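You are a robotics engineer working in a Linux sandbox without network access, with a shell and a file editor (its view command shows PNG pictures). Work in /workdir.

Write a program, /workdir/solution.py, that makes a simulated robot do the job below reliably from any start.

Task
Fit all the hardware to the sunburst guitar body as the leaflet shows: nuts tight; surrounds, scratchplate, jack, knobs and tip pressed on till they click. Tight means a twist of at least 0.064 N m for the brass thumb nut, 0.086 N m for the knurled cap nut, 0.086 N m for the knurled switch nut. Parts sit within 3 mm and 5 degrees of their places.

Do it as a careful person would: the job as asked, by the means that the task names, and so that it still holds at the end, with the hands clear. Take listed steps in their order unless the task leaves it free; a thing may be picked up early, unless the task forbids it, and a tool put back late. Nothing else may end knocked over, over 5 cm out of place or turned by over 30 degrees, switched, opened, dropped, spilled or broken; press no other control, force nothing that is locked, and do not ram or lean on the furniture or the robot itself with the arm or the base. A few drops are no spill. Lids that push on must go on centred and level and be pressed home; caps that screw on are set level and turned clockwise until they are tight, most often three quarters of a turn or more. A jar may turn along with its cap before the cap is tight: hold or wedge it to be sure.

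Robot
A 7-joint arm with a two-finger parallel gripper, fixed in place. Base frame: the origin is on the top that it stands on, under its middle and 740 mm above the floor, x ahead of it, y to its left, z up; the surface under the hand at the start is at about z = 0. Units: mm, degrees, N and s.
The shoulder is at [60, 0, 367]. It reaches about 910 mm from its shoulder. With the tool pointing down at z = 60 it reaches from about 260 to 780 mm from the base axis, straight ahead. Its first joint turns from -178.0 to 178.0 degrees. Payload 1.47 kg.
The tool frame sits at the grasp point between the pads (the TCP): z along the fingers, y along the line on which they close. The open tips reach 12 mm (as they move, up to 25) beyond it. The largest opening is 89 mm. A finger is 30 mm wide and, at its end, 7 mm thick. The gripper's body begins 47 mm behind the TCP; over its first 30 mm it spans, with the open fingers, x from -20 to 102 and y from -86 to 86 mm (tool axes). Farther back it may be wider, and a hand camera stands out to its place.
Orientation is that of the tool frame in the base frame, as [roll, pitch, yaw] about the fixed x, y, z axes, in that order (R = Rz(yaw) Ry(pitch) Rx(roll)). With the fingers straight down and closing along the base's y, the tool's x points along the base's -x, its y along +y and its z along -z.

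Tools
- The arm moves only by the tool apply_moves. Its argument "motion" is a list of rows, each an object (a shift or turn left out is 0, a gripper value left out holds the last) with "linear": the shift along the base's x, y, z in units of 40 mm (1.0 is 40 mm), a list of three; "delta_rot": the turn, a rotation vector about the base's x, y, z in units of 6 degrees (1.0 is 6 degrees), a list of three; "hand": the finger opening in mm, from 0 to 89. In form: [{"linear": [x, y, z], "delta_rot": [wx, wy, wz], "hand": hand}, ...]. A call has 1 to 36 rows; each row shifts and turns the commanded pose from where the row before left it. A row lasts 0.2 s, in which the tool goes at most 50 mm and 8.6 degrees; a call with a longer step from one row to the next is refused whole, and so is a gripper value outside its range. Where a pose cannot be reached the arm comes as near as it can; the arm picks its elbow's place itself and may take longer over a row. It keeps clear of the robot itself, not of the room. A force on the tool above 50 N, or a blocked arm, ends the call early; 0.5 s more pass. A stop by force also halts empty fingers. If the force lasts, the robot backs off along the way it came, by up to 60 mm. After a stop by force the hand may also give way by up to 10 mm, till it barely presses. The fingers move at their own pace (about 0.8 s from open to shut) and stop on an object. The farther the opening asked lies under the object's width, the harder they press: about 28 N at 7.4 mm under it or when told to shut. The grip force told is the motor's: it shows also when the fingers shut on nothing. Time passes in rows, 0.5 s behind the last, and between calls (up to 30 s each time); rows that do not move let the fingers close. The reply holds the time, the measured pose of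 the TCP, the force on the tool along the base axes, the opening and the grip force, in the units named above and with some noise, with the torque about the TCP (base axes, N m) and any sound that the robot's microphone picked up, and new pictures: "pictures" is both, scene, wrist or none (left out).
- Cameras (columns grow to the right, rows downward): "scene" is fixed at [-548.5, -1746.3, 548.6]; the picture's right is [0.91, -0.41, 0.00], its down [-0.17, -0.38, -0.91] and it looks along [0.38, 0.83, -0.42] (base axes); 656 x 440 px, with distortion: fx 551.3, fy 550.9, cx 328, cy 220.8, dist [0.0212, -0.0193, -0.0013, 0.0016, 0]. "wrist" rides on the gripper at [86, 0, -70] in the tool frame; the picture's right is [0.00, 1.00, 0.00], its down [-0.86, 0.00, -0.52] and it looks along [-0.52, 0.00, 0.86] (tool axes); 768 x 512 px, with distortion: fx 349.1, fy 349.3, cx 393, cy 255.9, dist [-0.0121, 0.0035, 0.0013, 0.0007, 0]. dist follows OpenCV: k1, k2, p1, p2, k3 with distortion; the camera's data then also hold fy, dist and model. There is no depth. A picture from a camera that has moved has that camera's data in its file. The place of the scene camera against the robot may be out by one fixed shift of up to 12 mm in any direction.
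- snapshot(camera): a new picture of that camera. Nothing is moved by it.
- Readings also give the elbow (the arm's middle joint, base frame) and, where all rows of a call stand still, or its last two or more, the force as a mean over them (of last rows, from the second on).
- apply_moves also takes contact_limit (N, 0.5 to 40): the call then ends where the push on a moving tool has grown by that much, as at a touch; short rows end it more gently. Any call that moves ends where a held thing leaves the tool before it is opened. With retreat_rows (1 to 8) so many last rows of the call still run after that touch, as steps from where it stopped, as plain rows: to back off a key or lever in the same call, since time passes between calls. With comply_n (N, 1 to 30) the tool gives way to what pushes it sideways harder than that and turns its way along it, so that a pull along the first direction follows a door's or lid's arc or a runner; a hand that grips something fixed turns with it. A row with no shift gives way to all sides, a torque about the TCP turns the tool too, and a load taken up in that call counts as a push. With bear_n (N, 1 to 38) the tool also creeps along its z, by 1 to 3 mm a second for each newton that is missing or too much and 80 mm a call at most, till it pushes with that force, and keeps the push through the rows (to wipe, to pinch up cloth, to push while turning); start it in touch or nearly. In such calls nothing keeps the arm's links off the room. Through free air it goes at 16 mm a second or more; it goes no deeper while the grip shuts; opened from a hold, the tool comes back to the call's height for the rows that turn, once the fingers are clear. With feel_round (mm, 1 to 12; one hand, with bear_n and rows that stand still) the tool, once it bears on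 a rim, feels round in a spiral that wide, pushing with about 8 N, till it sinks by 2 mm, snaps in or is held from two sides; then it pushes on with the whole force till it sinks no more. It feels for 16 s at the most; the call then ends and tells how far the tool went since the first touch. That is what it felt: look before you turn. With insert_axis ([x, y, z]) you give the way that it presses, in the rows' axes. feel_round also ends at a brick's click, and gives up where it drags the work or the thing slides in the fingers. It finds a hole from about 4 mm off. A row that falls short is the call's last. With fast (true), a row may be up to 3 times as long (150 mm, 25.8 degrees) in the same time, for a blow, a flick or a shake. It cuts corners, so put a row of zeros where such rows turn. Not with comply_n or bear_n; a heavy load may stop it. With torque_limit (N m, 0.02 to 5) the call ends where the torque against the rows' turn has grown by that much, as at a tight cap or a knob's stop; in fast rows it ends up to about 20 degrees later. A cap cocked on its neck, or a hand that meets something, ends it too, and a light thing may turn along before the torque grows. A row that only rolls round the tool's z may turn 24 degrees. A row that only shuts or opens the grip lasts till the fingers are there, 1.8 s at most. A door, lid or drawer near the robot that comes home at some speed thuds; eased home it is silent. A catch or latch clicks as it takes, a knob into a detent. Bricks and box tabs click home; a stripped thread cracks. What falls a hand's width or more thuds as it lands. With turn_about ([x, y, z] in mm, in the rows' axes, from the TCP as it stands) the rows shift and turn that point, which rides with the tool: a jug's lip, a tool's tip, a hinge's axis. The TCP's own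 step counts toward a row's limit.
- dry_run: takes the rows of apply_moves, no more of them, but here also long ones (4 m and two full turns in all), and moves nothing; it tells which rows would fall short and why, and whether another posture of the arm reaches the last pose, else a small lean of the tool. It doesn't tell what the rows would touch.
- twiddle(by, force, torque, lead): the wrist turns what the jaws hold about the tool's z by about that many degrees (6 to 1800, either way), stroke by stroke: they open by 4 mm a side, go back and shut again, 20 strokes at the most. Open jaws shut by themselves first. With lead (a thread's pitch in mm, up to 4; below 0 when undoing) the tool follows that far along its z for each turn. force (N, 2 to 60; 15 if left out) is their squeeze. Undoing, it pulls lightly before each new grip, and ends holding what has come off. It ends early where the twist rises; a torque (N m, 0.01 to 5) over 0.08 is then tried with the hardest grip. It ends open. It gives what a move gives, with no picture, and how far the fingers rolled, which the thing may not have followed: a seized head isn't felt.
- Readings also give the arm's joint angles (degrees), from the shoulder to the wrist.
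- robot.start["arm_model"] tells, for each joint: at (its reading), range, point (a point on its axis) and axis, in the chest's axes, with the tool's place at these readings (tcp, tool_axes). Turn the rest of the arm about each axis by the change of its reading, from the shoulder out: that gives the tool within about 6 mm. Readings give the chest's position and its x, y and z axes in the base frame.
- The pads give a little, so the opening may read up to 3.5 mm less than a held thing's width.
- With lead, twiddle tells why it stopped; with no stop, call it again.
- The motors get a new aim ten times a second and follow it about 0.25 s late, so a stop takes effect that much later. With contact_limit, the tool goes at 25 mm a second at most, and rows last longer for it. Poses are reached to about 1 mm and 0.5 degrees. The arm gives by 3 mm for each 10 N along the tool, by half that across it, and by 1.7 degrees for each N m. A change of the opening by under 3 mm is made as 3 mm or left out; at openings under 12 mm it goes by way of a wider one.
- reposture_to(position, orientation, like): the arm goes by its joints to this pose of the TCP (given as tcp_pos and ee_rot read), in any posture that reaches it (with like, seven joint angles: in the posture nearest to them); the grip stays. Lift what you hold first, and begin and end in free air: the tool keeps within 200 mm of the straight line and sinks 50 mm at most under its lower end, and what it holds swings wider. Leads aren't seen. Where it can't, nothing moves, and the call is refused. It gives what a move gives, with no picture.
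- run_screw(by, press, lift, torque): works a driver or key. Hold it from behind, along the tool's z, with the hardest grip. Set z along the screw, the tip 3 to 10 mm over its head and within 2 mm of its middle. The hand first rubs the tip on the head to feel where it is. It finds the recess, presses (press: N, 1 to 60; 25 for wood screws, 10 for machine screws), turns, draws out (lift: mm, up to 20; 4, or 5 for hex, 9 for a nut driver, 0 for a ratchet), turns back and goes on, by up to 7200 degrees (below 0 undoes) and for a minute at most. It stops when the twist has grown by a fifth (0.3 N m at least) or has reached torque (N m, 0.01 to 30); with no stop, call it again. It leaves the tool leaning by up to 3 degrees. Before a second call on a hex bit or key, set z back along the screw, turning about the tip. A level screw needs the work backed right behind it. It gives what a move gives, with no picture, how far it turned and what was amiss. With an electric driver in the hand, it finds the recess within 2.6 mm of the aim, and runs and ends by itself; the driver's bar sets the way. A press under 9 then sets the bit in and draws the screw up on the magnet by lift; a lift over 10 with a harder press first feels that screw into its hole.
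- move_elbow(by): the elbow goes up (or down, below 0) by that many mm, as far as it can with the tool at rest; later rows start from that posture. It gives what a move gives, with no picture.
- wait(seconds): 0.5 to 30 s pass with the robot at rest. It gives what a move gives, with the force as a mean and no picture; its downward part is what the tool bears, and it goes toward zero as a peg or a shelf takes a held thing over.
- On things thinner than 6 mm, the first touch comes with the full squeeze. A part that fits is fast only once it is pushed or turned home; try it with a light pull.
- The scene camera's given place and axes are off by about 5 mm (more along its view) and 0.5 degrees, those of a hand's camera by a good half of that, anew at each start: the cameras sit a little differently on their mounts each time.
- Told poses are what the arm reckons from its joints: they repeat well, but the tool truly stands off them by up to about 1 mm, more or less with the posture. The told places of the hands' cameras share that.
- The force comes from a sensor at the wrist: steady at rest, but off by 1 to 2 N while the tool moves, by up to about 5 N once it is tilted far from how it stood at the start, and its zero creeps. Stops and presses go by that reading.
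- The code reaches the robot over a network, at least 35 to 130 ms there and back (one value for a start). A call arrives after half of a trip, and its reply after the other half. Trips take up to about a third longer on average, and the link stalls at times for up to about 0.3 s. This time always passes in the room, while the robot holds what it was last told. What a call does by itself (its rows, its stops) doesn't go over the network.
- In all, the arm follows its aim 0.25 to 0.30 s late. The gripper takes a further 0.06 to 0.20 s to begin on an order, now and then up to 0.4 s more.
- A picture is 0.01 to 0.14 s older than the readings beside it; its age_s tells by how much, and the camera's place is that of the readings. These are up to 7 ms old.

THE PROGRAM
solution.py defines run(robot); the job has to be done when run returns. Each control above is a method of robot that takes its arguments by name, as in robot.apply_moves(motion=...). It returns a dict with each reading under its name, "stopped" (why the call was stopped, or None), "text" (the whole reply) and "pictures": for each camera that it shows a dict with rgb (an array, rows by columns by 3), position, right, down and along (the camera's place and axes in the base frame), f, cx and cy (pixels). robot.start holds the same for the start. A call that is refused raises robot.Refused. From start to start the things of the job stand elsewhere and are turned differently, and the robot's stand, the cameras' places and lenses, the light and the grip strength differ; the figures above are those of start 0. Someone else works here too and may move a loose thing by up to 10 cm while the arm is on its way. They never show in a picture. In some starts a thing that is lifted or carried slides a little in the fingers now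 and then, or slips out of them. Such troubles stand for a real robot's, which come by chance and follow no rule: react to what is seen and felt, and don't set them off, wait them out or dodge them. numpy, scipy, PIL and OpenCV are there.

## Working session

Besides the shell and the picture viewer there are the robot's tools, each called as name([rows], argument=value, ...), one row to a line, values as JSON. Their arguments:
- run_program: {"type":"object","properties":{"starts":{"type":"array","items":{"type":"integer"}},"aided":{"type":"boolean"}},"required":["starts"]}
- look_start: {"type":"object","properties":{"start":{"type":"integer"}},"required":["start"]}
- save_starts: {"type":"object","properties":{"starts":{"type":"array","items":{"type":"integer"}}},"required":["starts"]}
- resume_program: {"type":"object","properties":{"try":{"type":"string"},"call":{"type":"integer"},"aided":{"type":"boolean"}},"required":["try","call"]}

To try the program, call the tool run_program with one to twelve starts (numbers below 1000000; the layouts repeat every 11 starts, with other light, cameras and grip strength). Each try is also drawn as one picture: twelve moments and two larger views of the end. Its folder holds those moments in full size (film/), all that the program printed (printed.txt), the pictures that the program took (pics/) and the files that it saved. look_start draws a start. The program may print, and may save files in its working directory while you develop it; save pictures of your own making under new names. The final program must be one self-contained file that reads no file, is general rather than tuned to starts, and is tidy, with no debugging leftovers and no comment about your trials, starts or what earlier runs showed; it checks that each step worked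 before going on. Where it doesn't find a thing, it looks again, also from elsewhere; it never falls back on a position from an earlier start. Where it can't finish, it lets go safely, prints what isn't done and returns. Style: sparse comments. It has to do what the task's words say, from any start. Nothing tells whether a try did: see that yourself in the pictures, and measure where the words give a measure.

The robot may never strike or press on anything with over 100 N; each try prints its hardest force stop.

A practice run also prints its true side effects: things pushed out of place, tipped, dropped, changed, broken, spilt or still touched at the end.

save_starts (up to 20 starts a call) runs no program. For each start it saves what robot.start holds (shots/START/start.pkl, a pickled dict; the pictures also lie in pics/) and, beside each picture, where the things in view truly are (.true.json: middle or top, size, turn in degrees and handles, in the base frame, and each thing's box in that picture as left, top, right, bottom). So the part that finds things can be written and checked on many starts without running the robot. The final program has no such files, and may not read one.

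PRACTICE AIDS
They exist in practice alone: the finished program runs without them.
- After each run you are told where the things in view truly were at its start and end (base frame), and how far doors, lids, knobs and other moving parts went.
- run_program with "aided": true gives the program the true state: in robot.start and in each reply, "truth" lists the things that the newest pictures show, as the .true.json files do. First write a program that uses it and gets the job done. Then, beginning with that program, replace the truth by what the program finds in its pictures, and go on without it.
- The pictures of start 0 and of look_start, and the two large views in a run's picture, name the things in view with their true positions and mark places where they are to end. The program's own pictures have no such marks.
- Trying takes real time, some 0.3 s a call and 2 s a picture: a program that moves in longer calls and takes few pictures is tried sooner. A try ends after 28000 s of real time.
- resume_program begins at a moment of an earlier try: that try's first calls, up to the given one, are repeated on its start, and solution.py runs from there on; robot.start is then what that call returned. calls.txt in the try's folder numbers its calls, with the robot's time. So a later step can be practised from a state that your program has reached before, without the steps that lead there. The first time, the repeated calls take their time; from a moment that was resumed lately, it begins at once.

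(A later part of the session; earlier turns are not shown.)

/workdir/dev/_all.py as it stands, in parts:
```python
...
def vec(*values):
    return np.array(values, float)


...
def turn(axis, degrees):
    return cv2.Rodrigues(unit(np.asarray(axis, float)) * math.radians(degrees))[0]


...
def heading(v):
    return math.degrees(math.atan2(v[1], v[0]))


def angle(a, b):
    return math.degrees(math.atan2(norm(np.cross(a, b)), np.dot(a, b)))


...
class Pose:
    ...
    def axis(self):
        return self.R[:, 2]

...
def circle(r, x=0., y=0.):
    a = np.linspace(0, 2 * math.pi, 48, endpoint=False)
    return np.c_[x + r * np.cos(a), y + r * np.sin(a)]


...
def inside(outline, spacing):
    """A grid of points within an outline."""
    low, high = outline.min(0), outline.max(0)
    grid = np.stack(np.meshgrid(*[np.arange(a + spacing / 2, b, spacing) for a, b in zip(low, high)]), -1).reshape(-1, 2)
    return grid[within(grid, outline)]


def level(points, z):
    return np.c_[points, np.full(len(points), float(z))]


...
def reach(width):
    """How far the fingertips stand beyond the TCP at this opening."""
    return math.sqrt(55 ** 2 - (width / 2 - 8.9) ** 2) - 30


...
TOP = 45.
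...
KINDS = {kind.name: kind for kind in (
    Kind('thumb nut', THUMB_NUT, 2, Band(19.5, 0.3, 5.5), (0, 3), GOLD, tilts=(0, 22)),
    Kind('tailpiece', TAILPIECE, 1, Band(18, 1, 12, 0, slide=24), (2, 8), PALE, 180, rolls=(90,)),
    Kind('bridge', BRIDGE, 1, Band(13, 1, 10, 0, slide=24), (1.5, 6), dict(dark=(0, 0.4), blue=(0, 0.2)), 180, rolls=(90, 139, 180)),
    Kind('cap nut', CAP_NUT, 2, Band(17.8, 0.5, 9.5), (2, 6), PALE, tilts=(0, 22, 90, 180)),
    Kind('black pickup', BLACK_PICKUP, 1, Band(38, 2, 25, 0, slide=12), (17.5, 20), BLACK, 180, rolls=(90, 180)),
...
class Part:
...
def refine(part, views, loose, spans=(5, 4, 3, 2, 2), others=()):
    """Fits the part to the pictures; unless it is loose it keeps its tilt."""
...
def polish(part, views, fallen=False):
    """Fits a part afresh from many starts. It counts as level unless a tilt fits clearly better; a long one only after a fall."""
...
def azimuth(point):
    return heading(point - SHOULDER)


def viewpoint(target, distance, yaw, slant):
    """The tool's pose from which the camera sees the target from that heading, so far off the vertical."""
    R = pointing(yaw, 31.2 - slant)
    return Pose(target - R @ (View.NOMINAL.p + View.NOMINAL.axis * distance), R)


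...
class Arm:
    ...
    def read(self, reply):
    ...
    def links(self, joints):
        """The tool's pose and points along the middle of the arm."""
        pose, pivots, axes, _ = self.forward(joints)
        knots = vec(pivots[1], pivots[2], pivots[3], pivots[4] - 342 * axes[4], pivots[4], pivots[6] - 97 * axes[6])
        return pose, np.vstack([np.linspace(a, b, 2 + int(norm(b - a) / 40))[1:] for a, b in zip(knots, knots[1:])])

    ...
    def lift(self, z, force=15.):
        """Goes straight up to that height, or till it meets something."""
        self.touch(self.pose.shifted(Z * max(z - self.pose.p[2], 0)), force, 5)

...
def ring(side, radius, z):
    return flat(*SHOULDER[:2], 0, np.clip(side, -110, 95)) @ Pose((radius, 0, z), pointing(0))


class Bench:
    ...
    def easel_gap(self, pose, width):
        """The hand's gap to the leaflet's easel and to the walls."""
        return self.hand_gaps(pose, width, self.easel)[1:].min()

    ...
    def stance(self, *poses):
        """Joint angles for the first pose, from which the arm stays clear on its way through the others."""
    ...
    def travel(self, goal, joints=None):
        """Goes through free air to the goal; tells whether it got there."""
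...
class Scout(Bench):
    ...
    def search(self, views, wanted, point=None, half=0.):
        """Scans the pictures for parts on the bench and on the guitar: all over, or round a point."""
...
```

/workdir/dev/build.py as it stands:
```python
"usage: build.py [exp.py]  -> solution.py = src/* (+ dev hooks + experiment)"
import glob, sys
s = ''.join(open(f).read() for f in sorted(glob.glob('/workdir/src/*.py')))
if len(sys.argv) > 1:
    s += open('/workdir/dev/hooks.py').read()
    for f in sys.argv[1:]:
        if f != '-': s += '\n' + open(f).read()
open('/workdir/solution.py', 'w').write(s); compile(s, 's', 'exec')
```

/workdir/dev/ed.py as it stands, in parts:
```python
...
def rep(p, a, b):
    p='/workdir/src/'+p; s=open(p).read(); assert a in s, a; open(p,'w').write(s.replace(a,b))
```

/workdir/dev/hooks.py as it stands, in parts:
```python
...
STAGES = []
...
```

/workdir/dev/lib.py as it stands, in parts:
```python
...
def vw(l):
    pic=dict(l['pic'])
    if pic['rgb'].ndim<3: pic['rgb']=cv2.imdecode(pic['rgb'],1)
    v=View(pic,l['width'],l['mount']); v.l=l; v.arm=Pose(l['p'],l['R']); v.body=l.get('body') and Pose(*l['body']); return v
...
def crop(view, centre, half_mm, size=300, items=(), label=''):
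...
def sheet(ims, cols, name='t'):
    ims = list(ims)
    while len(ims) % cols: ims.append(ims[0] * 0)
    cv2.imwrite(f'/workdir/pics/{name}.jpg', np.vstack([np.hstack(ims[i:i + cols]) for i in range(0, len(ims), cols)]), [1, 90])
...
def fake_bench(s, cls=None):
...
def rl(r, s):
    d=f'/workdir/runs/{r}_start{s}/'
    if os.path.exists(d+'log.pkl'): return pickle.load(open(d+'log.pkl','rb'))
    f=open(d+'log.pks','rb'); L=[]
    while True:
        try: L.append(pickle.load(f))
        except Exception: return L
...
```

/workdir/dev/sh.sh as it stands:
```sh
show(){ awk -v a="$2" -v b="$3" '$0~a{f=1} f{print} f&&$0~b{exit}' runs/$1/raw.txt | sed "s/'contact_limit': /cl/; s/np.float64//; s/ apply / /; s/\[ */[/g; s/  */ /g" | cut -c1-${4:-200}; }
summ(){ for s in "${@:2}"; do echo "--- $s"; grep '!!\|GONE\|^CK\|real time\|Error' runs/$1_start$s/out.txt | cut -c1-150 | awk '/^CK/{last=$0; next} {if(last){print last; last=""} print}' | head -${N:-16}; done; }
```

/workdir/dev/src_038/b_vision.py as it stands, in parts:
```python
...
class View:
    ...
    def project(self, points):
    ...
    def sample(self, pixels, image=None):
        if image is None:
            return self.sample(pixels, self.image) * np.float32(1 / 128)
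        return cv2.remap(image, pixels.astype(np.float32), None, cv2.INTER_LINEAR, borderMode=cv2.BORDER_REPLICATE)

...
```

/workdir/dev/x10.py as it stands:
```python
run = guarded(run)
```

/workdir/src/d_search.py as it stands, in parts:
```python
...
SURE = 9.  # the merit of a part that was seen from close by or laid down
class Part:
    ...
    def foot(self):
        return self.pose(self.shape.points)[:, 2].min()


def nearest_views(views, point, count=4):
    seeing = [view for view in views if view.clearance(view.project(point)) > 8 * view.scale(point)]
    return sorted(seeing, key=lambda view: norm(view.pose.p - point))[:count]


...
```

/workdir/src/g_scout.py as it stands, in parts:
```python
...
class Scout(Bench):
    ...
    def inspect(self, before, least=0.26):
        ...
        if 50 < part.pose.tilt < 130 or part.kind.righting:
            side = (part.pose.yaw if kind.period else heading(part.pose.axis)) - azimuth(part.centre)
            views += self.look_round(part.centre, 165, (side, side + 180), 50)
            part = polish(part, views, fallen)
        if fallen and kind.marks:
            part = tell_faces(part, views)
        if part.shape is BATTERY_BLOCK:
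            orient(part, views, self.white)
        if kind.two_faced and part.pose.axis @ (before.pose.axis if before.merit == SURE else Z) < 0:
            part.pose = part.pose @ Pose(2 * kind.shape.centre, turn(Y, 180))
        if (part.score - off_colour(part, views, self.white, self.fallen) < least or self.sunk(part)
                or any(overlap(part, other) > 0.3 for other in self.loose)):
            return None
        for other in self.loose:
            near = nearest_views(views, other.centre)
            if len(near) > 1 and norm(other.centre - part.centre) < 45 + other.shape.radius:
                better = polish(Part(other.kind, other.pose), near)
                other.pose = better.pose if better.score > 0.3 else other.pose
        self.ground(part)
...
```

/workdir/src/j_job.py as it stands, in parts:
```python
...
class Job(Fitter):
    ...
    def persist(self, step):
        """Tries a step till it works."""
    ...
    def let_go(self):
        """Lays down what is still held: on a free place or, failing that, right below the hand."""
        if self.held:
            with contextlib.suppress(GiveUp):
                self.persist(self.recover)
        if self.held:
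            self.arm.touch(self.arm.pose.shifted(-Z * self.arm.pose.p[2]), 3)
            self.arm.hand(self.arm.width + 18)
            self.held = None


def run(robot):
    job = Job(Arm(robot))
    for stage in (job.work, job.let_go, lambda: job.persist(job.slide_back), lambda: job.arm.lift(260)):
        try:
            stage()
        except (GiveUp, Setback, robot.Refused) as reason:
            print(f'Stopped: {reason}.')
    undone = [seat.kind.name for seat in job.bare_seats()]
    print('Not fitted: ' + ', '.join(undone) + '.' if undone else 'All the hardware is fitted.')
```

```bash
cd /workdir; . dev/sh.sh; f(){ sed -n "$2" runs/$1/raw.txt | sed "s/'contact_limit': /cl/; s/np.float64//; s/ apply / /; s/\[ */[/g; s/  */ /g" | cut -c1-200; }; f 042_start100 '690,703p'; f 042_start104 '786,796p'; grep -a "bear_n': [0-9]*, 'comply" runs/042_start108/raw.txt | sed "s/np.float64//; s/ apply / /; s/\[ */[/g; s/  */ /g" | cut -c1-135; tail -12 runs/042_start100/out.txt | cut -c1-150;  grep -a "^CK" runs/042_start100/out.txt
```

```text
619 t1277 1 11.3 -> [148.8 76.5 29. ] [-179.7 0.3 74.2] F [-2.4 -0.2 0.2] Mz -0.01 w 19.6 [-23 10 13 162 -14 10 -70]
620 t1282 18 {'torque_limit': 0.08, cl12} -> [148.1 76.4 28.7] [-179.9 -0.1 -75.5] F [-2.6 2.3 -0.1] Mz 0.01 w 19.6 [10 10 -12 162 13 9 60]
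621 t1283 1 28.3 -> [148.8 77.5 29.8] [-179.9 -0.1 -75.6] F [-0.6 -0.5 0. ] Mz 0.0 w 28.8 [10 10 -13 162 13 9 60]
622 t1287 18 [0. 0. -0.9] {cl8} -> [148.5 77.3 27.7] [179.8 0.1 74.9] F [-0.5 -0.6 0.2] Mz 0.0 w 28.8 [-24 10 14 162 -17 8 -69]
623 t1289 1 11.3 -> [148.5 76.6 27.9] [179.9 0. 74.4] F [-2.2 1.6 1.5] Mz 0.0 w 20.0 [-24 10 14 162 -16 9 -69]
624 t1294 18 {'torque_limit': 0.08, cl12} -> [148.6 76.7 27.9] [180. 0.3 -75.8] F [-2.5 2.2 1.1] Mz 0.02 w 20.0 [9 10 -12 162 15 9 59]
625 t1296 1 28.3 -> [149.1 77.3 28.1] [-179.9 0.2 -75.6] F [-0.3 -0.5 0.3] Mz 0.0 w 28.8 [9 10 -12 162 15 9 59]
626 t1300 18 {cl8} -> [148.9 77. 28.1] [179.9 0. 74.7] F [-0.3 -0.8 0.2] Mz 0.0 w 28.8 [-24 10 14 162 -16 9 -69]
627 t1301 1 11.3 -> [148.9 76. 27.8] [180. 0.1 74.1] F [-2. -2.6 0.8] Mz -0.01 w 20.0 stopped in row 1: the force on the tool passed its limit at 50 N (the readings are from after the stop) [-24 10 14
628 t1306 18 {'torque_limit': 0.08, cl12} -> [148.4 76.1 27.9] [-180. 0.2 -75.4] F [-0.5 0.2 0. ] Mz 0.01 w 20.0 [10 10 -12 162 15 9 59]
629 t1307 1 28.3 -> [148.6 76.5 28. ] [-180. 0.2 -75.4] F [-0.3 -0.8 0.1] Mz 0.0 w 28.1 [10 10 -12 162 14 9 59]
630 t1311 18 [0. 0. 0.9] {cl8} -> [149.2 76.5 28.1] [179.7 -0.3 74.3] F [-0.4 -0.4 0.1] Mz 0.0 w 28.1 [-25 10 15 162 -16 8 -70]
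631 t1313 1 11.3 -> [149. 75.9 28.1] [179.9 -0.3 74.1] F [-2.7 -2.3 0.6] Mz -0.01 w 20.0 [-25 10 15 162 -15 9 -70]
632 t1318 18 {'torque_limit': 0.08, cl12} -> [148.9 76.1 28.1] [-179.9 -0.1 -47.5] F [-0.4 -1. 0.2] Mz -0.06 w 20.0 stopped in row 17: the torque grew by the amount asked [4 10 -8 162 9 8 35]
686 t1327 1 0.0 -> [148.5 78.7 93.2] [-179.5 0.2 45.9] F [-0.6 0.6 -0.4] Mz -0.01 w 0.0 [41 5 5 148 0 27 1]
687 t1328 repos 0 -> [148.2 77.9 110.4] [-179.9 -0.2 45.4] F [-0.7 0.5 -0.3] Mz -0.01 w 0.0 [42 1 6 148 0 30 2]
688 t1331 10 [-0.1 0.2 -46.1] {cl6.0} -> [147.9 78.3 64.7] [179.8 0.3 44.9] F [-0.5 1.3 0. ] Mz 0.0 w 0.0 [47 10 0 148 0 22 3]
689 t1332 7 [-0.2 -0.3 -12.4] {cl4.0} -> [148. 78.1 59.3] [-179.8 0. 44.8] F [-0.8 0.6 0.9] Mz 0.0 w 0.0 stopped in row 5: CONTACT [47 11 0 148 0 20 2]
690 t1335 10 {'bear_n': 8, 'comply_n': 1} -> [148. 78.3 59.1] [179.8 -0.2 44.9] F [-1. 1. 5.9] Mz -0.01 w 0.0 [47 11 0 149 0 20 3]
691 t1338 10 {'bear_n': 17, 'comply_n': 1} -> [148. 78.5 58.8] [179.8 -0.4 44.9] F [-1.2 0.9 15.8] Mz 0.0 w 0.0 [47 11 0 149 0 20 3]
692 t1339 10 {'bear_n': 27, 'comply_n': 1} -> [148. 78.3 55.2] [179.8 -0.3 44.9] F [-0.8 0.1 1. ] Mz -0.01 w 0.0 heard: snap ; stopped in row 3: the force on the tool passed its limit at 50 N (the rea
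693 t1341 10 {'bear_n': 2, 'comply_n': 1} -> [148. 78.3 55.1] [179.8 -0.3 44.9] F [-1.5 0.2 2.7] Mz -0.01 w 0.0 [47 12 0 149 -1 19 3]
694 t1344 12 [0. 0. 55.2] {cl8} -> [148.1 77.3 109.6] [179.8 -0.2 44.9] F [-0.5 0. -0.5] Mz 0.0 w 0.0 [47 1 0 149 0 30 3]
## press clicks 5 stages [(4, 35.0, 4)]
695 t1345 1 {'pictures': 'wrist'} -> [148.1 77.7 110. ] [179.8 -0.3 44.9] F [-0.7 0.3 -0.2] Mz -0.01 w 0.0 [47 1 0 148 0 30 3]
294 t588 10 {'bear_n': 8, 'comply_n': 1} -> [-0.2 -0.2 25.5] [-180. 0.1 135. ] F [0.5 0.5 4.9] Mz 0.0 w 74.4 heard: snap [79 9 0 164 -1
295 t591 10 {'bear_n': 2, 'comply_n': 1} -> [0.5 -0.9 25.2] [180. 0.2 135.1] F [0.4 0.2 3.2] Mz 0.0 w 75.2 [79 9 0 164 -1 7 -56]
341 t678 10 {'bear_n': 8, 'comply_n': 1} -> [-158.4 -51.2 36. ] [179.8 0.3 105.1] F [0.1 -0.1 9. ] Mz 0.01 w 0.0 [102 15 2 149 -3 16 1]
342 t681 10 {'bear_n': 17, 'comply_n': 1} -> [-158.1 -51.1 33.2] [179.8 0. 105.1] F [-0.1 -0.1 15.5] Mz 0.01 w 0.0 heard: snap [102 16 
343 t684 10 {'bear_n': 2, 'comply_n': 1} -> [-155.4 -52.8 33.4] [179.8 0.5 105.2] F [0.3 0.2 1.1] Mz -0.01 w 0.0 [101 15 2 149 -3 16 1]
483 t937 10 {'bear_n': 8, 'comply_n': 1} -> [77.6 -68.8 31.4] [179.9 -0.2 105. ] F [-0.4 -0.5 7.7] Mz 0.0 w 0.0 [97 8 2 163 -2 8 -4]
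484 t940 10 {'bear_n': 17, 'comply_n': 1} -> [77.6 -68.2 25.3] [-179.8 0. 104.8] F [-1.4 -0.4 15. ] Mz -0.01 w 0.0 [96 10 2 163 -2 7 -5
485 t942 10 {'bear_n': 27, 'comply_n': 1} -> [77.6 -68.3 25.2] [179.9 0. 104.8] F [0.9 -0.4 27.3] Mz 0.03 w 0.0 [97 10 2 163 -2 7 -4]
486 t945 10 {'bear_n': 37, 'comply_n': 1} -> [77.6 -68.1 25.2] [-179.9 0. 104.8] F [1.3 0.5 36.6] Mz 0.04 w 0.0 [96 10 2 163 -2 7 -4]
487 t948 10 {'bear_n': 2, 'comply_n': 1} -> [82.9 -72.5 25.5] [-179.7 1.3 104.9] F [0.4 -0.1 1.1] Mz 0.0 w 0.0 [96 9 3 163 -2 9 -4]
587 t1142 10 {'bear_n': 8, 'comply_n': 1} -> [93. -68.8 31.3] [-179.8 0.1 105. ] F [0.3 -1.2 9. ] Mz -0.01 w 0.0 [94 7 3 165 -1 8 -7]
588 t1144 10 {'bear_n': 17, 'comply_n': 1} -> [93.2 -69.1 31.1] [-179.9 -0.2 105. ] F [1.1 0.2 15.7] Mz 0.0 w 0.0 [94 7 3 166 -2 8 -6]
589 t1147 10 {'bear_n': 27, 'comply_n': 1} -> [93.4 -69.2 29.9] [-179.8 0.1 105. ] F [0.6 -0.1 26.3] Mz 0.02 w 0.0 heard: snap [93 7 3 
590 t1150 10 {'bear_n': 2, 'comply_n': 1} -> [96.7 -71.8 30.4] [-179.7 0.5 105. ] F [-0.1 -0.4 0.8] Mz 0.0 w 0.0 [93 7 4 166 -2 8 -7]
751 t1447 10 {'bear_n': 8, 'comply_n': 1} -> [147.7 78. 57. ] [179.8 -0.2 45.5] F [-0.2 -0.2 6.9] Mz 0.0 w 0.0 [40 5 7 158 -3 16 4]
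752 t1450 10 {'bear_n': 17, 'comply_n': 1} -> [148. 77.8 54.8] [180. -0.4 45.6] F [-1.1 -1.8 18.7] Mz 0.0 w 0.0 heard: snap [40 6 7 158
753 t1452 10 {'bear_n': 2, 'comply_n': 1} -> [148.5 73.9 55.4] [-179.9 0.2 45.6] F [0.2 0.1 1. ] Mz 0.0 w 0.0 [40 5 7 159 -2 16 3]
  File "solution.py", line 2490, in g
    try: r = f(j, *a, **k)
             ~^^^^^^^^^^^^
  File "solution.py", line 1966, in take
    view, others = arm.look(), [(other.shape, other.pose) for other in self.things(part)]
                   ~~~~~~~~^^
  File "solution.py", line 2541, in look2
    if a.reply['time'] > MAXT[0]: raise RuntimeError('dev time limit')
                                  ^^^^^^^^^^^^^^^^^^^^^^^^^^^^^^^^^^^^
RuntimeError: dev time limit

real time 2358
CK n=0 t=136.0 call=80 real=229 cpu=49
CK n=1 t=385.4 call=177 real=552 cpu=51
CK n=2 t=605.2 call=273 real=856 cpu=53
CK n=3 t=662.0 call=311 real=910 cpu=55
CK n=4 t=759.3 call=373 real=1004 cpu=60
CK n=5 t=985.7 call=476 real=1385 cpu=63
CK n=6 t=1109.5 call=547 real=1515 cpu=73
CK n=7 t=1335.0 call=646 real=2003 cpu=76
```

```bash
cd /workdir; awk '/^== tip/{f=1} /^Traceback/{f=0} f' runs/042_start100/out.txt | cut -c1-150; awk '/^== washer/{f=1} /^== switch/{f=0} f' runs/042_start100/out.txt | cut -c1-150
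```

```text
== tip
  inspect v107 tip  [234.5 126.6   6.9] t82 s0.42 [true-est [-1.7 -1.2 -0.9] t90]
  take tip lean -12>70 roll -51 bite 3.3 w11.5 miss [-0.4  0.  -0.3]
  lay [ 409.4 -229.4   11.3] t0
  inspect v111 tip  [ 410.3 -231.     8.5] t180 s0.47 [true-est [-0.1  1.1  0.5] t180]
  take tip lean -20>70 roll 2 bite 7.3 w11.5 miss [ 0.7  0.  -0.5]
  lay [ 410.1 -229.9    9.4] t90
  inspect v117 tip  [ 411.4 -234.4    6.5] t85 s0.40 [true-est [-1.1  2.4 -0.5] t90]
  take tip lean 65>-20 roll 139 bite 4.8 w12.1 miss [ 0.4  0.  -0.4]
  lay [ 430.3 -310.3   11.1] t0
  inspect v121 tip  [ 430.  -310.9    8.5] t180 s0.55 [true-est [1.  1.1 0.5] t180]
  take tip lean -20>70 roll 1 bite 7.3 w11.5 miss [0.4 0.  0.5]
  lay [ 550.2 -250.     8.2] t90
  inspect v127 tip  [ 547.7 -253.2    6.4] t85 s0.35 [true-est [ 0.7  2.5 -0.4] t88]
  take tip lean 65>-20 roll 100 bite 4.8 w12.4 miss [-0.1  0.  -0.3]
  lay [ 390.8 -310.    10.8] t0
  inspect v131 tip  [ 391.6 -310.4    8.5] t180 s0.52 [true-est [0.4 1.2 0.5] t180]
  take tip lean -20>70 roll 3 bite 7.3 w11.5 miss [-0.2  0.  -0.2]
  lay [ 550.  -250.4    7.9] t90
  inspect v137 tip  [ 547.9 -253.6    6.7] t83 s0.34 [true-est [ 0.5  2.  -0.7] t90]
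== washer
  inspect v81 washer  [420.2   3.4  15.8] t17 s0.58 [true-est [-1.1  0.7 -0.8] t14]
  !! take t1014 v82: the fingers missed the washer
  spot_guitar [ 0.2 -0.9 45. ] 0.1
== washer
  inspect v87 washer  [414.1   2.5  15.1] t14 s0.57 [true-est [-0.1  0.5 -0.1] t13]
  take washer lean -4>-2 roll 82 bite 4.8 w32.0 miss [-0.7  0.  -0.1]
  lay [ 409.9 -230.1    4.2] t12
  inspect v91 washer  [ 409.4 -231.5    1.2] t0 s0.59 [true-est [-0.1  0.5 -0.2] t0]
  take washer lean 12>0 roll 2 bite 1.6 w30.4 miss [-0.2  0.  -0.8]
  aim v93 held [-12.5   0.2  25.4] t0.1 s0.63 [true-est [-0.8 -0.2 -0.9] t0] body [-0.2  0.1] 0.15 s0.57
  aim v94 held [-12.8   0.6  25.5] t0.1 s0.62 [true-est [-0.4 -0.1 -0.4] t0] body [ 0.2 -0. ] 0.12 s0.55
  insert off [ 0.7 -0.3  3.4] F[-0.3 -0.2 -0.1] clicks 0
  gap v95 0.3 [true-est [-0.5 -1.  -0.2] t0]
CK n=6 t=1109.5 call=547 real=1515 cpu=73
```

```bash
cd /workdir; cat > /tmp/v40.py <<'E'
exec(open('/workdir/dev/lib.py').read())
L=rl('042',100); K=KINDS['tip']; ims=[]
for last in (107,117):
    V=[vw(L[i]) for i in range(last-4,last+1)]
    T=[t for t in L[last]['truth'] if 'tip' in t['name']][0]; print(T); c=vec(*T['centre'])
    res=[]
    for side in range(0,360,15):
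        R=turn(Z,side)@turn(Y,90); p=refine(Part(K,Pose(c-R@K.shape.centre,R)),V,True,(4,3,2,2)); res.append(p)
    res.sort(key=lambda p:-p.score); a=res[0]; b=next(p for p in res if p.pose.axis@a.pose.axis<-0.5)
    print([(round(p.score,2),round(heading(p.pose.axis)),round(p.pose.tilt),(p.centre-c).round(1)) for p in (a,b)])
    ims+=[crop(v,c,16,240,[(K.shape,a.pose)]) for v in V]
sheet(ims,5)
E
OMP_NUM_THREADS=1 python3 /tmp/v40.py
```

```text
{'name': 'amber switch tip', 'centre': [409.0, -116.0, 6.0], 'size': [12.0, 12.0, 17.0], 'yaw': -67.0, 'tilt': 90, 'foot_top_z': [0.0, 12.0]}
[(0.41, -71, 84, array([ 1.2, -1.5, -0.1])), (0.41, 113, 88, array([ 0.2,  0.8, -0.5]))]
{'name': 'amber switch tip', 'centre': [50.0, -290.0, 6.0], 'size': [12.0, 12.0, 17.0], 'yaw': -48.0, 'tilt': 90, 'foot_top_z': [-2.0, 13.0]}
[(0.39, 41, 87, array([-0.9,  0.3, -0.4])), (0.35, -133, 80, array([-1.8, -0.9, -0.5]))]
```

View /workdir/pics/t.jpg

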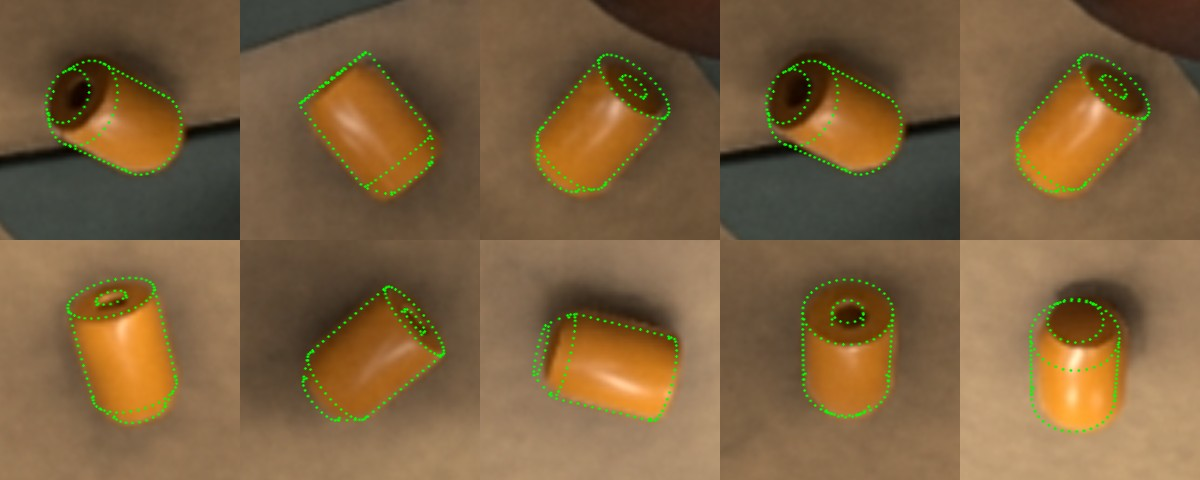

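```bash
cd /workdir; sed -n 1,149p src/b_vision.py | grep -n "def \|self.rgb\|self.grey" ; cat > /tmp/t41.py <<'E'
exec(open('/workdir/dev/lib.py').read())
K=KINDS['tip']
def hollowness(part, views, z, way):
    disc = part.pose(level(inside(circle(3.8), 0.5), z))
    r=[]
    for view in views:
        a=angle(view.pose.p - part.centre, way * part.pose.axis)
        if a < 70:
            g = view.sample(view.project(disc)[None], view.rgb)[0][:, 0] + 8.
            r.append((round(a), round(math.log(np.percentile(g, 60) / np.percentile(g, 6)),2)))
    return sorted(r)
for f in sorted(glob.glob('/workdir/runs/0[34]*/out.txt')):
    hits=[int(m) for m in re.findall(r'inspect v(\d+) tip .*\] t(?:[789]\d|10\d) ',open(f,errors='ignore').read())]
    if not hits: continue
    run,s=re.search(r'(\d+)_start(\d+)',f).groups()
    if int(run)<34: continue
    try: L=rl(run,s)
    except Exception: continue
    for last in hits[:4]:
        V=[vw(L[i]) for i in range(last-4,last+1) if L[i]['tag']=='inspect']
        T=[t for t in L[last]['truth'] or [] if 'tip' in t['name']]
        if not T: continue
        c=vec(*T[0]['centre']); R=turn(Y,90); p=polish(Part(K,Pose(c-R@K.shape.centre,R)),V)
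        print(run,s,last,'s%.2f t%.0f'%(p.score,p.pose.tilt),'foot',hollowness(p,V,0,-1),'top',hollowness(p,V,17,1),flush=True)
E
OMP_NUM_THREADS=1 timeout 500 python3 /tmp/t41.py
```

```text
11:def reach(width):
16:def finger_blocks(width):
30:    def __init__(self, picture, width, mount):
31:        self.rgb, self.width = picture['rgb'], width
32:        self.size = vec(*self.rgb.shape[1::-1])
39:        self.image = cv2.GaussianBlur(np.sqrt(self.rgb.astype(np.float32) + 8) * 2048, (0, 0), 0.8).astype(np.uint16)
40:        self.grey = float(np.median(self.rgb[::4, ::4, 1])) + 5
43:    def calibrate(self, mount, mask=True):
46:            hidden = np.zeros(self.rgb.shape[:2], np.uint8)
54:    def project(self, points):
64:    def clearance(self, pixels):
69:    def scale(self, point):
73:    def sample(self, pixels, image=None):
78:    def outline(self, shape, pose, others=()):
97:    def match(self, pixels, normals, span):
121:def fit(shape, pose, views, spans=(6, 4, 3, 2, 2), free=np.eye(6), others=(), stiffness=(0.05,) * 6):
034 35 220 s0.49 t89 foot [] top [(36, 0.41), (38, 0.37), (63, 0.27)]
034 37 161 s0.53 t89 foot [(41, 1.27), (62, 0.41)] top [(39, 0.25)]
034 38 239 s0.26 t89 foot [(48, 0.4), (63, 0.53)] top [(62, 0.2), (67, 0.22)]
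034 41 232 s0.48 t87 foot [(41, 0.58)] top [(35, 0.52), (57, 0.51)]
034 41 238 s0.47 t88 foot [(40, 0.68), (65, 0.34)] top [(36, 0.34), (61, 0.24)]
035 44 279 s0.47 t87 foot [(43, 0.47)] top [(46, 0.27), (60, 0.16)]
035 45 222 s0.45 t85 foot [(60, 0.54)] top [(46, 0.39)]
035 45 230 s0.49 t86 foot [(59, 0.44)] top [(47, 0.36)]
035 45 236 s0.43 t88 foot [(43, 0.94), (67, 0.48)] top [(38, 0.41), (62, 0.29)]
035 50 245 s0.48 t87 foot [(43, 0.44)] top [(47, 0.37), (60, 0.23), (62, 0.27)]
035 51 207 s0.41 t92 foot [] top [(43, 0.36), (68, 0.11)]
035 52 303 s0.40 t87 foot [(43, 0.62)] top [(38, 0.55), (59, 0.57)]
035 52 333 s0.41 t0 foot [] top [(10, 0.93)]
036 56 223 s0.50 t87 foot [(42, 1.03), (51, 0.78), (52, 0.56)] top [(54, 0.15)]
036 56 229 s0.48 t89 foot [(40, 0.97), (64, 0.53)] top [(38, 0.36), (62, 0.25)]
036 56 246 s0.43 t88 foot [(40, 0.82), (65, 0.29)] top [(36, 0.41), (61, 0.2)]
036 61 214 s0.45 t87 foot [(43, 0.45)] top [(47, 0.29), (60, 0.19), (63, 0.22)]
036 61 231 s0.48 t87 foot [(54, 0.64), (64, 0.32)] top [(36, 0.41), (66, 0.22)]
036 61 242 s0.51 t87 foot [(53, 0.64), (64, 0.25)] top [(38, 0.36), (66, 0.25)]
036 61 253 s0.50 t87 foot [(54, 0.61), (64, 0.23)] top [(37, 0.36), (66, 0.24)]
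037 70 81 s0.52 t89 foot [(42, 0.86), (62, 0.7)] top [(39, 0.23)]
037 70 98 s0.48 t88 foot [] top [(68, 0.27)]
037 70 104 s0.53 t86 foot [(44, 0.79), (64, 0.53)] top [(38, 0.45)]
037 71 38 s0.44 t88 foot [(42, 0.48), (68, 0.3)] top [(57, 0.12), (70, 0.25)]
037 71 44 s0.43 t88 foot [(42, 0.57)] top [(59, 0.27), (62, 0.2)]
037 71 50 s0.46 t86 foot [(43, 0.36)] top [(56, 0.13), (57, 0.18), (66, 0.2)]
037 71 67 s0.45 t87 foot [(43, 0.48), (65, 0.54)] top [(48, 0.1), (57, 0.14)]
038 75 175 s0.47 t89 foot [(40, 0.81)] top [(38, 0.16), (58, 0.11)]
038 75 332 s0.48 t87 foot [(53, 0.59), (64, 0.42)] top [(36, 0.41), (62, 0.26)]
038 77 200 s0.47 t88 foot [(42, 0.57)] top [(47, 0.36), (61, 0.34)]
038 78 235 s0.47 t86 foot [(58, 0.45)] top [(53, 0.24)]
038 79 194 s0.44 t89 foot [] top [(37, 0.42), (37, 0.43), (59, 0.31)]
038 81 170 s0.52 t89 foot [(41, 1.04), (61, 0.57)] top [(38, 0.24)]
038 82 314 s0.46 t89 foot [(41, 0.67), (67, 0.32)] top [(57, 0.29), (70, 0.13)]
038 82 320 s0.44 t88 foot [(42, 0.73), (66, 0.48)] top [(38, 0.31), (61, 0.29)]
039 0 39 s0.42 t86 foot [(42, 0.46)] top [(43, 0.3), (56, 0.18)]
039 75 36 s0.44 t84 foot [(45, 0.72)] top [(33, 0.09), (53, 0.17), (66, 0.39)]
039 82 38 s0.42 t89 foot [(41, 0.87), (67, 0.35)] top [(57, 0.16)]
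039 82 44 s0.47 t88 foot [(41, 0.91), (66, 0.36)] top [(37, 0.33), (62, 0.18)]
042 100 107 s0.42 t82 foot [(66, 0.18), (66, 0.22)] top [(42, 0.73), (42, 0.82)]
042 100 117 s0.40 t84 foot [(45, 0.3)] top [(34, 0.54), (57, 0.08), (65, 0.15)]
042 100 127 s0.35 t85 foot [(45, 0.36), (69, 0.2)] top [(35, 0.31), (60, 0.22)]
042 100 137 s0.34 t83 foot [(47, 0.26)] top [(34, 0.38), (57, 0.16)]
042 104 123 s0.45 t87 foot [(43, 0.66), (69, 0.2)] top [(56, 0.18), (68, 0.15)]
042 104 129 s0.43 t87 foot [(42, 0.65), (68, 0.22)] top [(36, 0.45), (60, 0.27)]
042 108 94 s0.47 t85 foot [(44, 0.7)] top [(34, 0.12), (54, 0.14), (66, 0.47)]
```

```bash
cd /workdir; for s in 100 104 108; do grep -a -B6 "## *screw" runs/042_start$s/raw.txt | grep -ao "Mz [-0-9.]*\|screw [A-Za-z]*" | tr '\n' ' '; echo; done; cat > /tmp/e42.py <<'E'
exec(open('/workdir/dev/ed.py').read())
rep('g_scout.py', """        if kind.two_faced and part.pose.axis @ (before.pose.axis if before.merit == SURE else Z) < 0:
            part.pose = part.pose @ Pose(2 * kind.shape.centre, turn(Y, 180))
""", """        known = before.merit == SURE
        if kind.two_faced and part.pose.axis @ (before.pose.axis if known else Z) < 0:
            part.overturn()
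        elif known and kind.shape is TIP and abs(part.pose.axis[2]) < 0.5 and part.pose.axis @ before.pose.axis < -0.8:
            refine(part.overturn(), views, True, (4, 3, 2, 2))
""")
rep('d_search.py', """        return self.pose(self.shape.points)[:, 2].min()

""", """        return self.pose(self.shape.points)[:, 2].min()

    def overturn(self):
        self.pose = self.pose @ Pose(2 * self.shape.centre, turn(Y, 180))
        return self

""")
rep('j_job.py', """            self.held = None


def run(robot):
    job = Job(Arm(robot))
    for stage in (job.work, job.let_go, lambda: job.persist(job.slide_back), lambda: job.arm.lift(260)):""", """            self.held = None

    def withdraw(self):
        self.arm.lift(220)
        if self.body:
            self.travel(viewpoint(self.body.p, 400, azimuth(self.body.p), 15))


def run(robot):
    job = Job(Arm(robot))
    for stage in (job.work, job.let_go, lambda: job.persist(job.slide_back), job.withdraw):""")
E
python3 /tmp/e42.py; grep -n "class Pose" -A45 src/a_geom.py | head -70;  grep -n "self.centre\b" src/a_geom.py
```

```text
Mz 0.0 Mz 0.06 Mz 0.1 Mz 0.09 Mz 0.1 Mz 0.0 screw True Mz 0.0 Mz 0.0 Mz -0.01 Mz 0.1 Mz 0.11 Mz 0.0 screw True Mz 0.02 Mz 0.06 Mz 0.08 Mz 0.14 Mz 0.15 Mz 0.0 screw True Mz 0.03 Mz 0.04 Mz 0.07 Mz 0.14 Mz 0.16 Mz 0.0 screw True 
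Mz -0.01 Mz 0.0 Mz 0.0 Mz 0.1 Mz 0.11 Mz 0.01 screw True 
Mz 0.02 Mz 0.04 Mz 0.1 Mz 0.13 Mz 0.13 Mz 0.01 screw True 
78:class Pose:
79-    def __init__(self, p=(0, 0, 0), R=np.eye(3)):
80-        self.p, self.R = np.array(p, float), np.array(R, float)
81-
82-    def __matmul__(self, other):
83-        return Pose(self(other.p), self.R @ other.R)
84-
85-    def __call__(self, points):
86-        return np.asarray(points, float) @ self.R.T + self.p
87-
88-    def inv(self):
89-        return Pose(-self.p @ self.R, self.R.T)
90-
91-    def local(self, points):
92-        return (np.asarray(points, float) - self.p) @ self.R
93-
94-    def shifted(self, d):
95-        return Pose(self.p + d, self.R)
96-
97-    def nudged(self, step):
98-        return Pose(self.p + step[:3], from_rotvec(step[3:]) @ self.R)
99-
100-    @property
101-    def axis(self):
102-        return self.R[:, 2]
103-
104-    @property
105-    def yaw(self):
106-        return heading(self.R[:, 0])
107-
108-    @property
109-    def tilt(self):
110-        return angle(self.axis, Z)
111-
112-
113-def flat(x, y, z, yaw=0.):
114-    return Pose((x, y, z), turn(Z, yaw))
115-
116-
117-# ---------------------------------------------------------------- solid models
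118-
119-def circle(r, x=0., y=0.):
120-    a = np.linspace(0, 2 * math.pi, 48, endpoint=False)
121-    return np.c_[x + r * np.cos(a), y + r * np.sin(a)]
122-
123-
192:        self.centre = (self.low + self.high) / 2
193:        self.radius = float(np.linalg.norm(self.points - self.centre, axis=1).max())
246:        self.low, self.high, self.centre = self.points.min(0), self.points.max(0), self.pose(shape.centre)
```

```bash
cd /workdir; cat >> dev/hooks.py <<'E'
_bear = Arm.bear
def bear(a, f):
    _bear(a, f); STAGES.append((f, round(float(a.pose.p[2] - TOP - reach(a.width)), 1), a.clicks))
Arm.bear = bear
E
OMP_NUM_THREADS=1 python3 - <<'E'
exec(open('/workdir/dev/lib.py').read())
for n in range(11):
    j=fake_bench(n,Job); g=viewpoint(j.body.p, 400, azimuth(j.body.p), 15); j.arm.joints=j.stance(ring(azimuth(j.body.p),400,220)); j.arm.pose=j.arm.links(j.arm.joints)[0]
    print(n, j.stance(g) is not None, round(j.easel_gap(g,89)), j.travel(g), end=' | ')
E
python3 dev/build.py dev/x10.py; python3 -m py_compile solution.py
```

```text
0 True 99 True | 1 True 99 True | 2 True 99 True | 3 True 99 True | 4 True 99 True | 5 True 99 True | 6 True 99 True | 7 True 99 True | 8 True 99 True | 9 True 99 True | 10 True 99 True | 
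```

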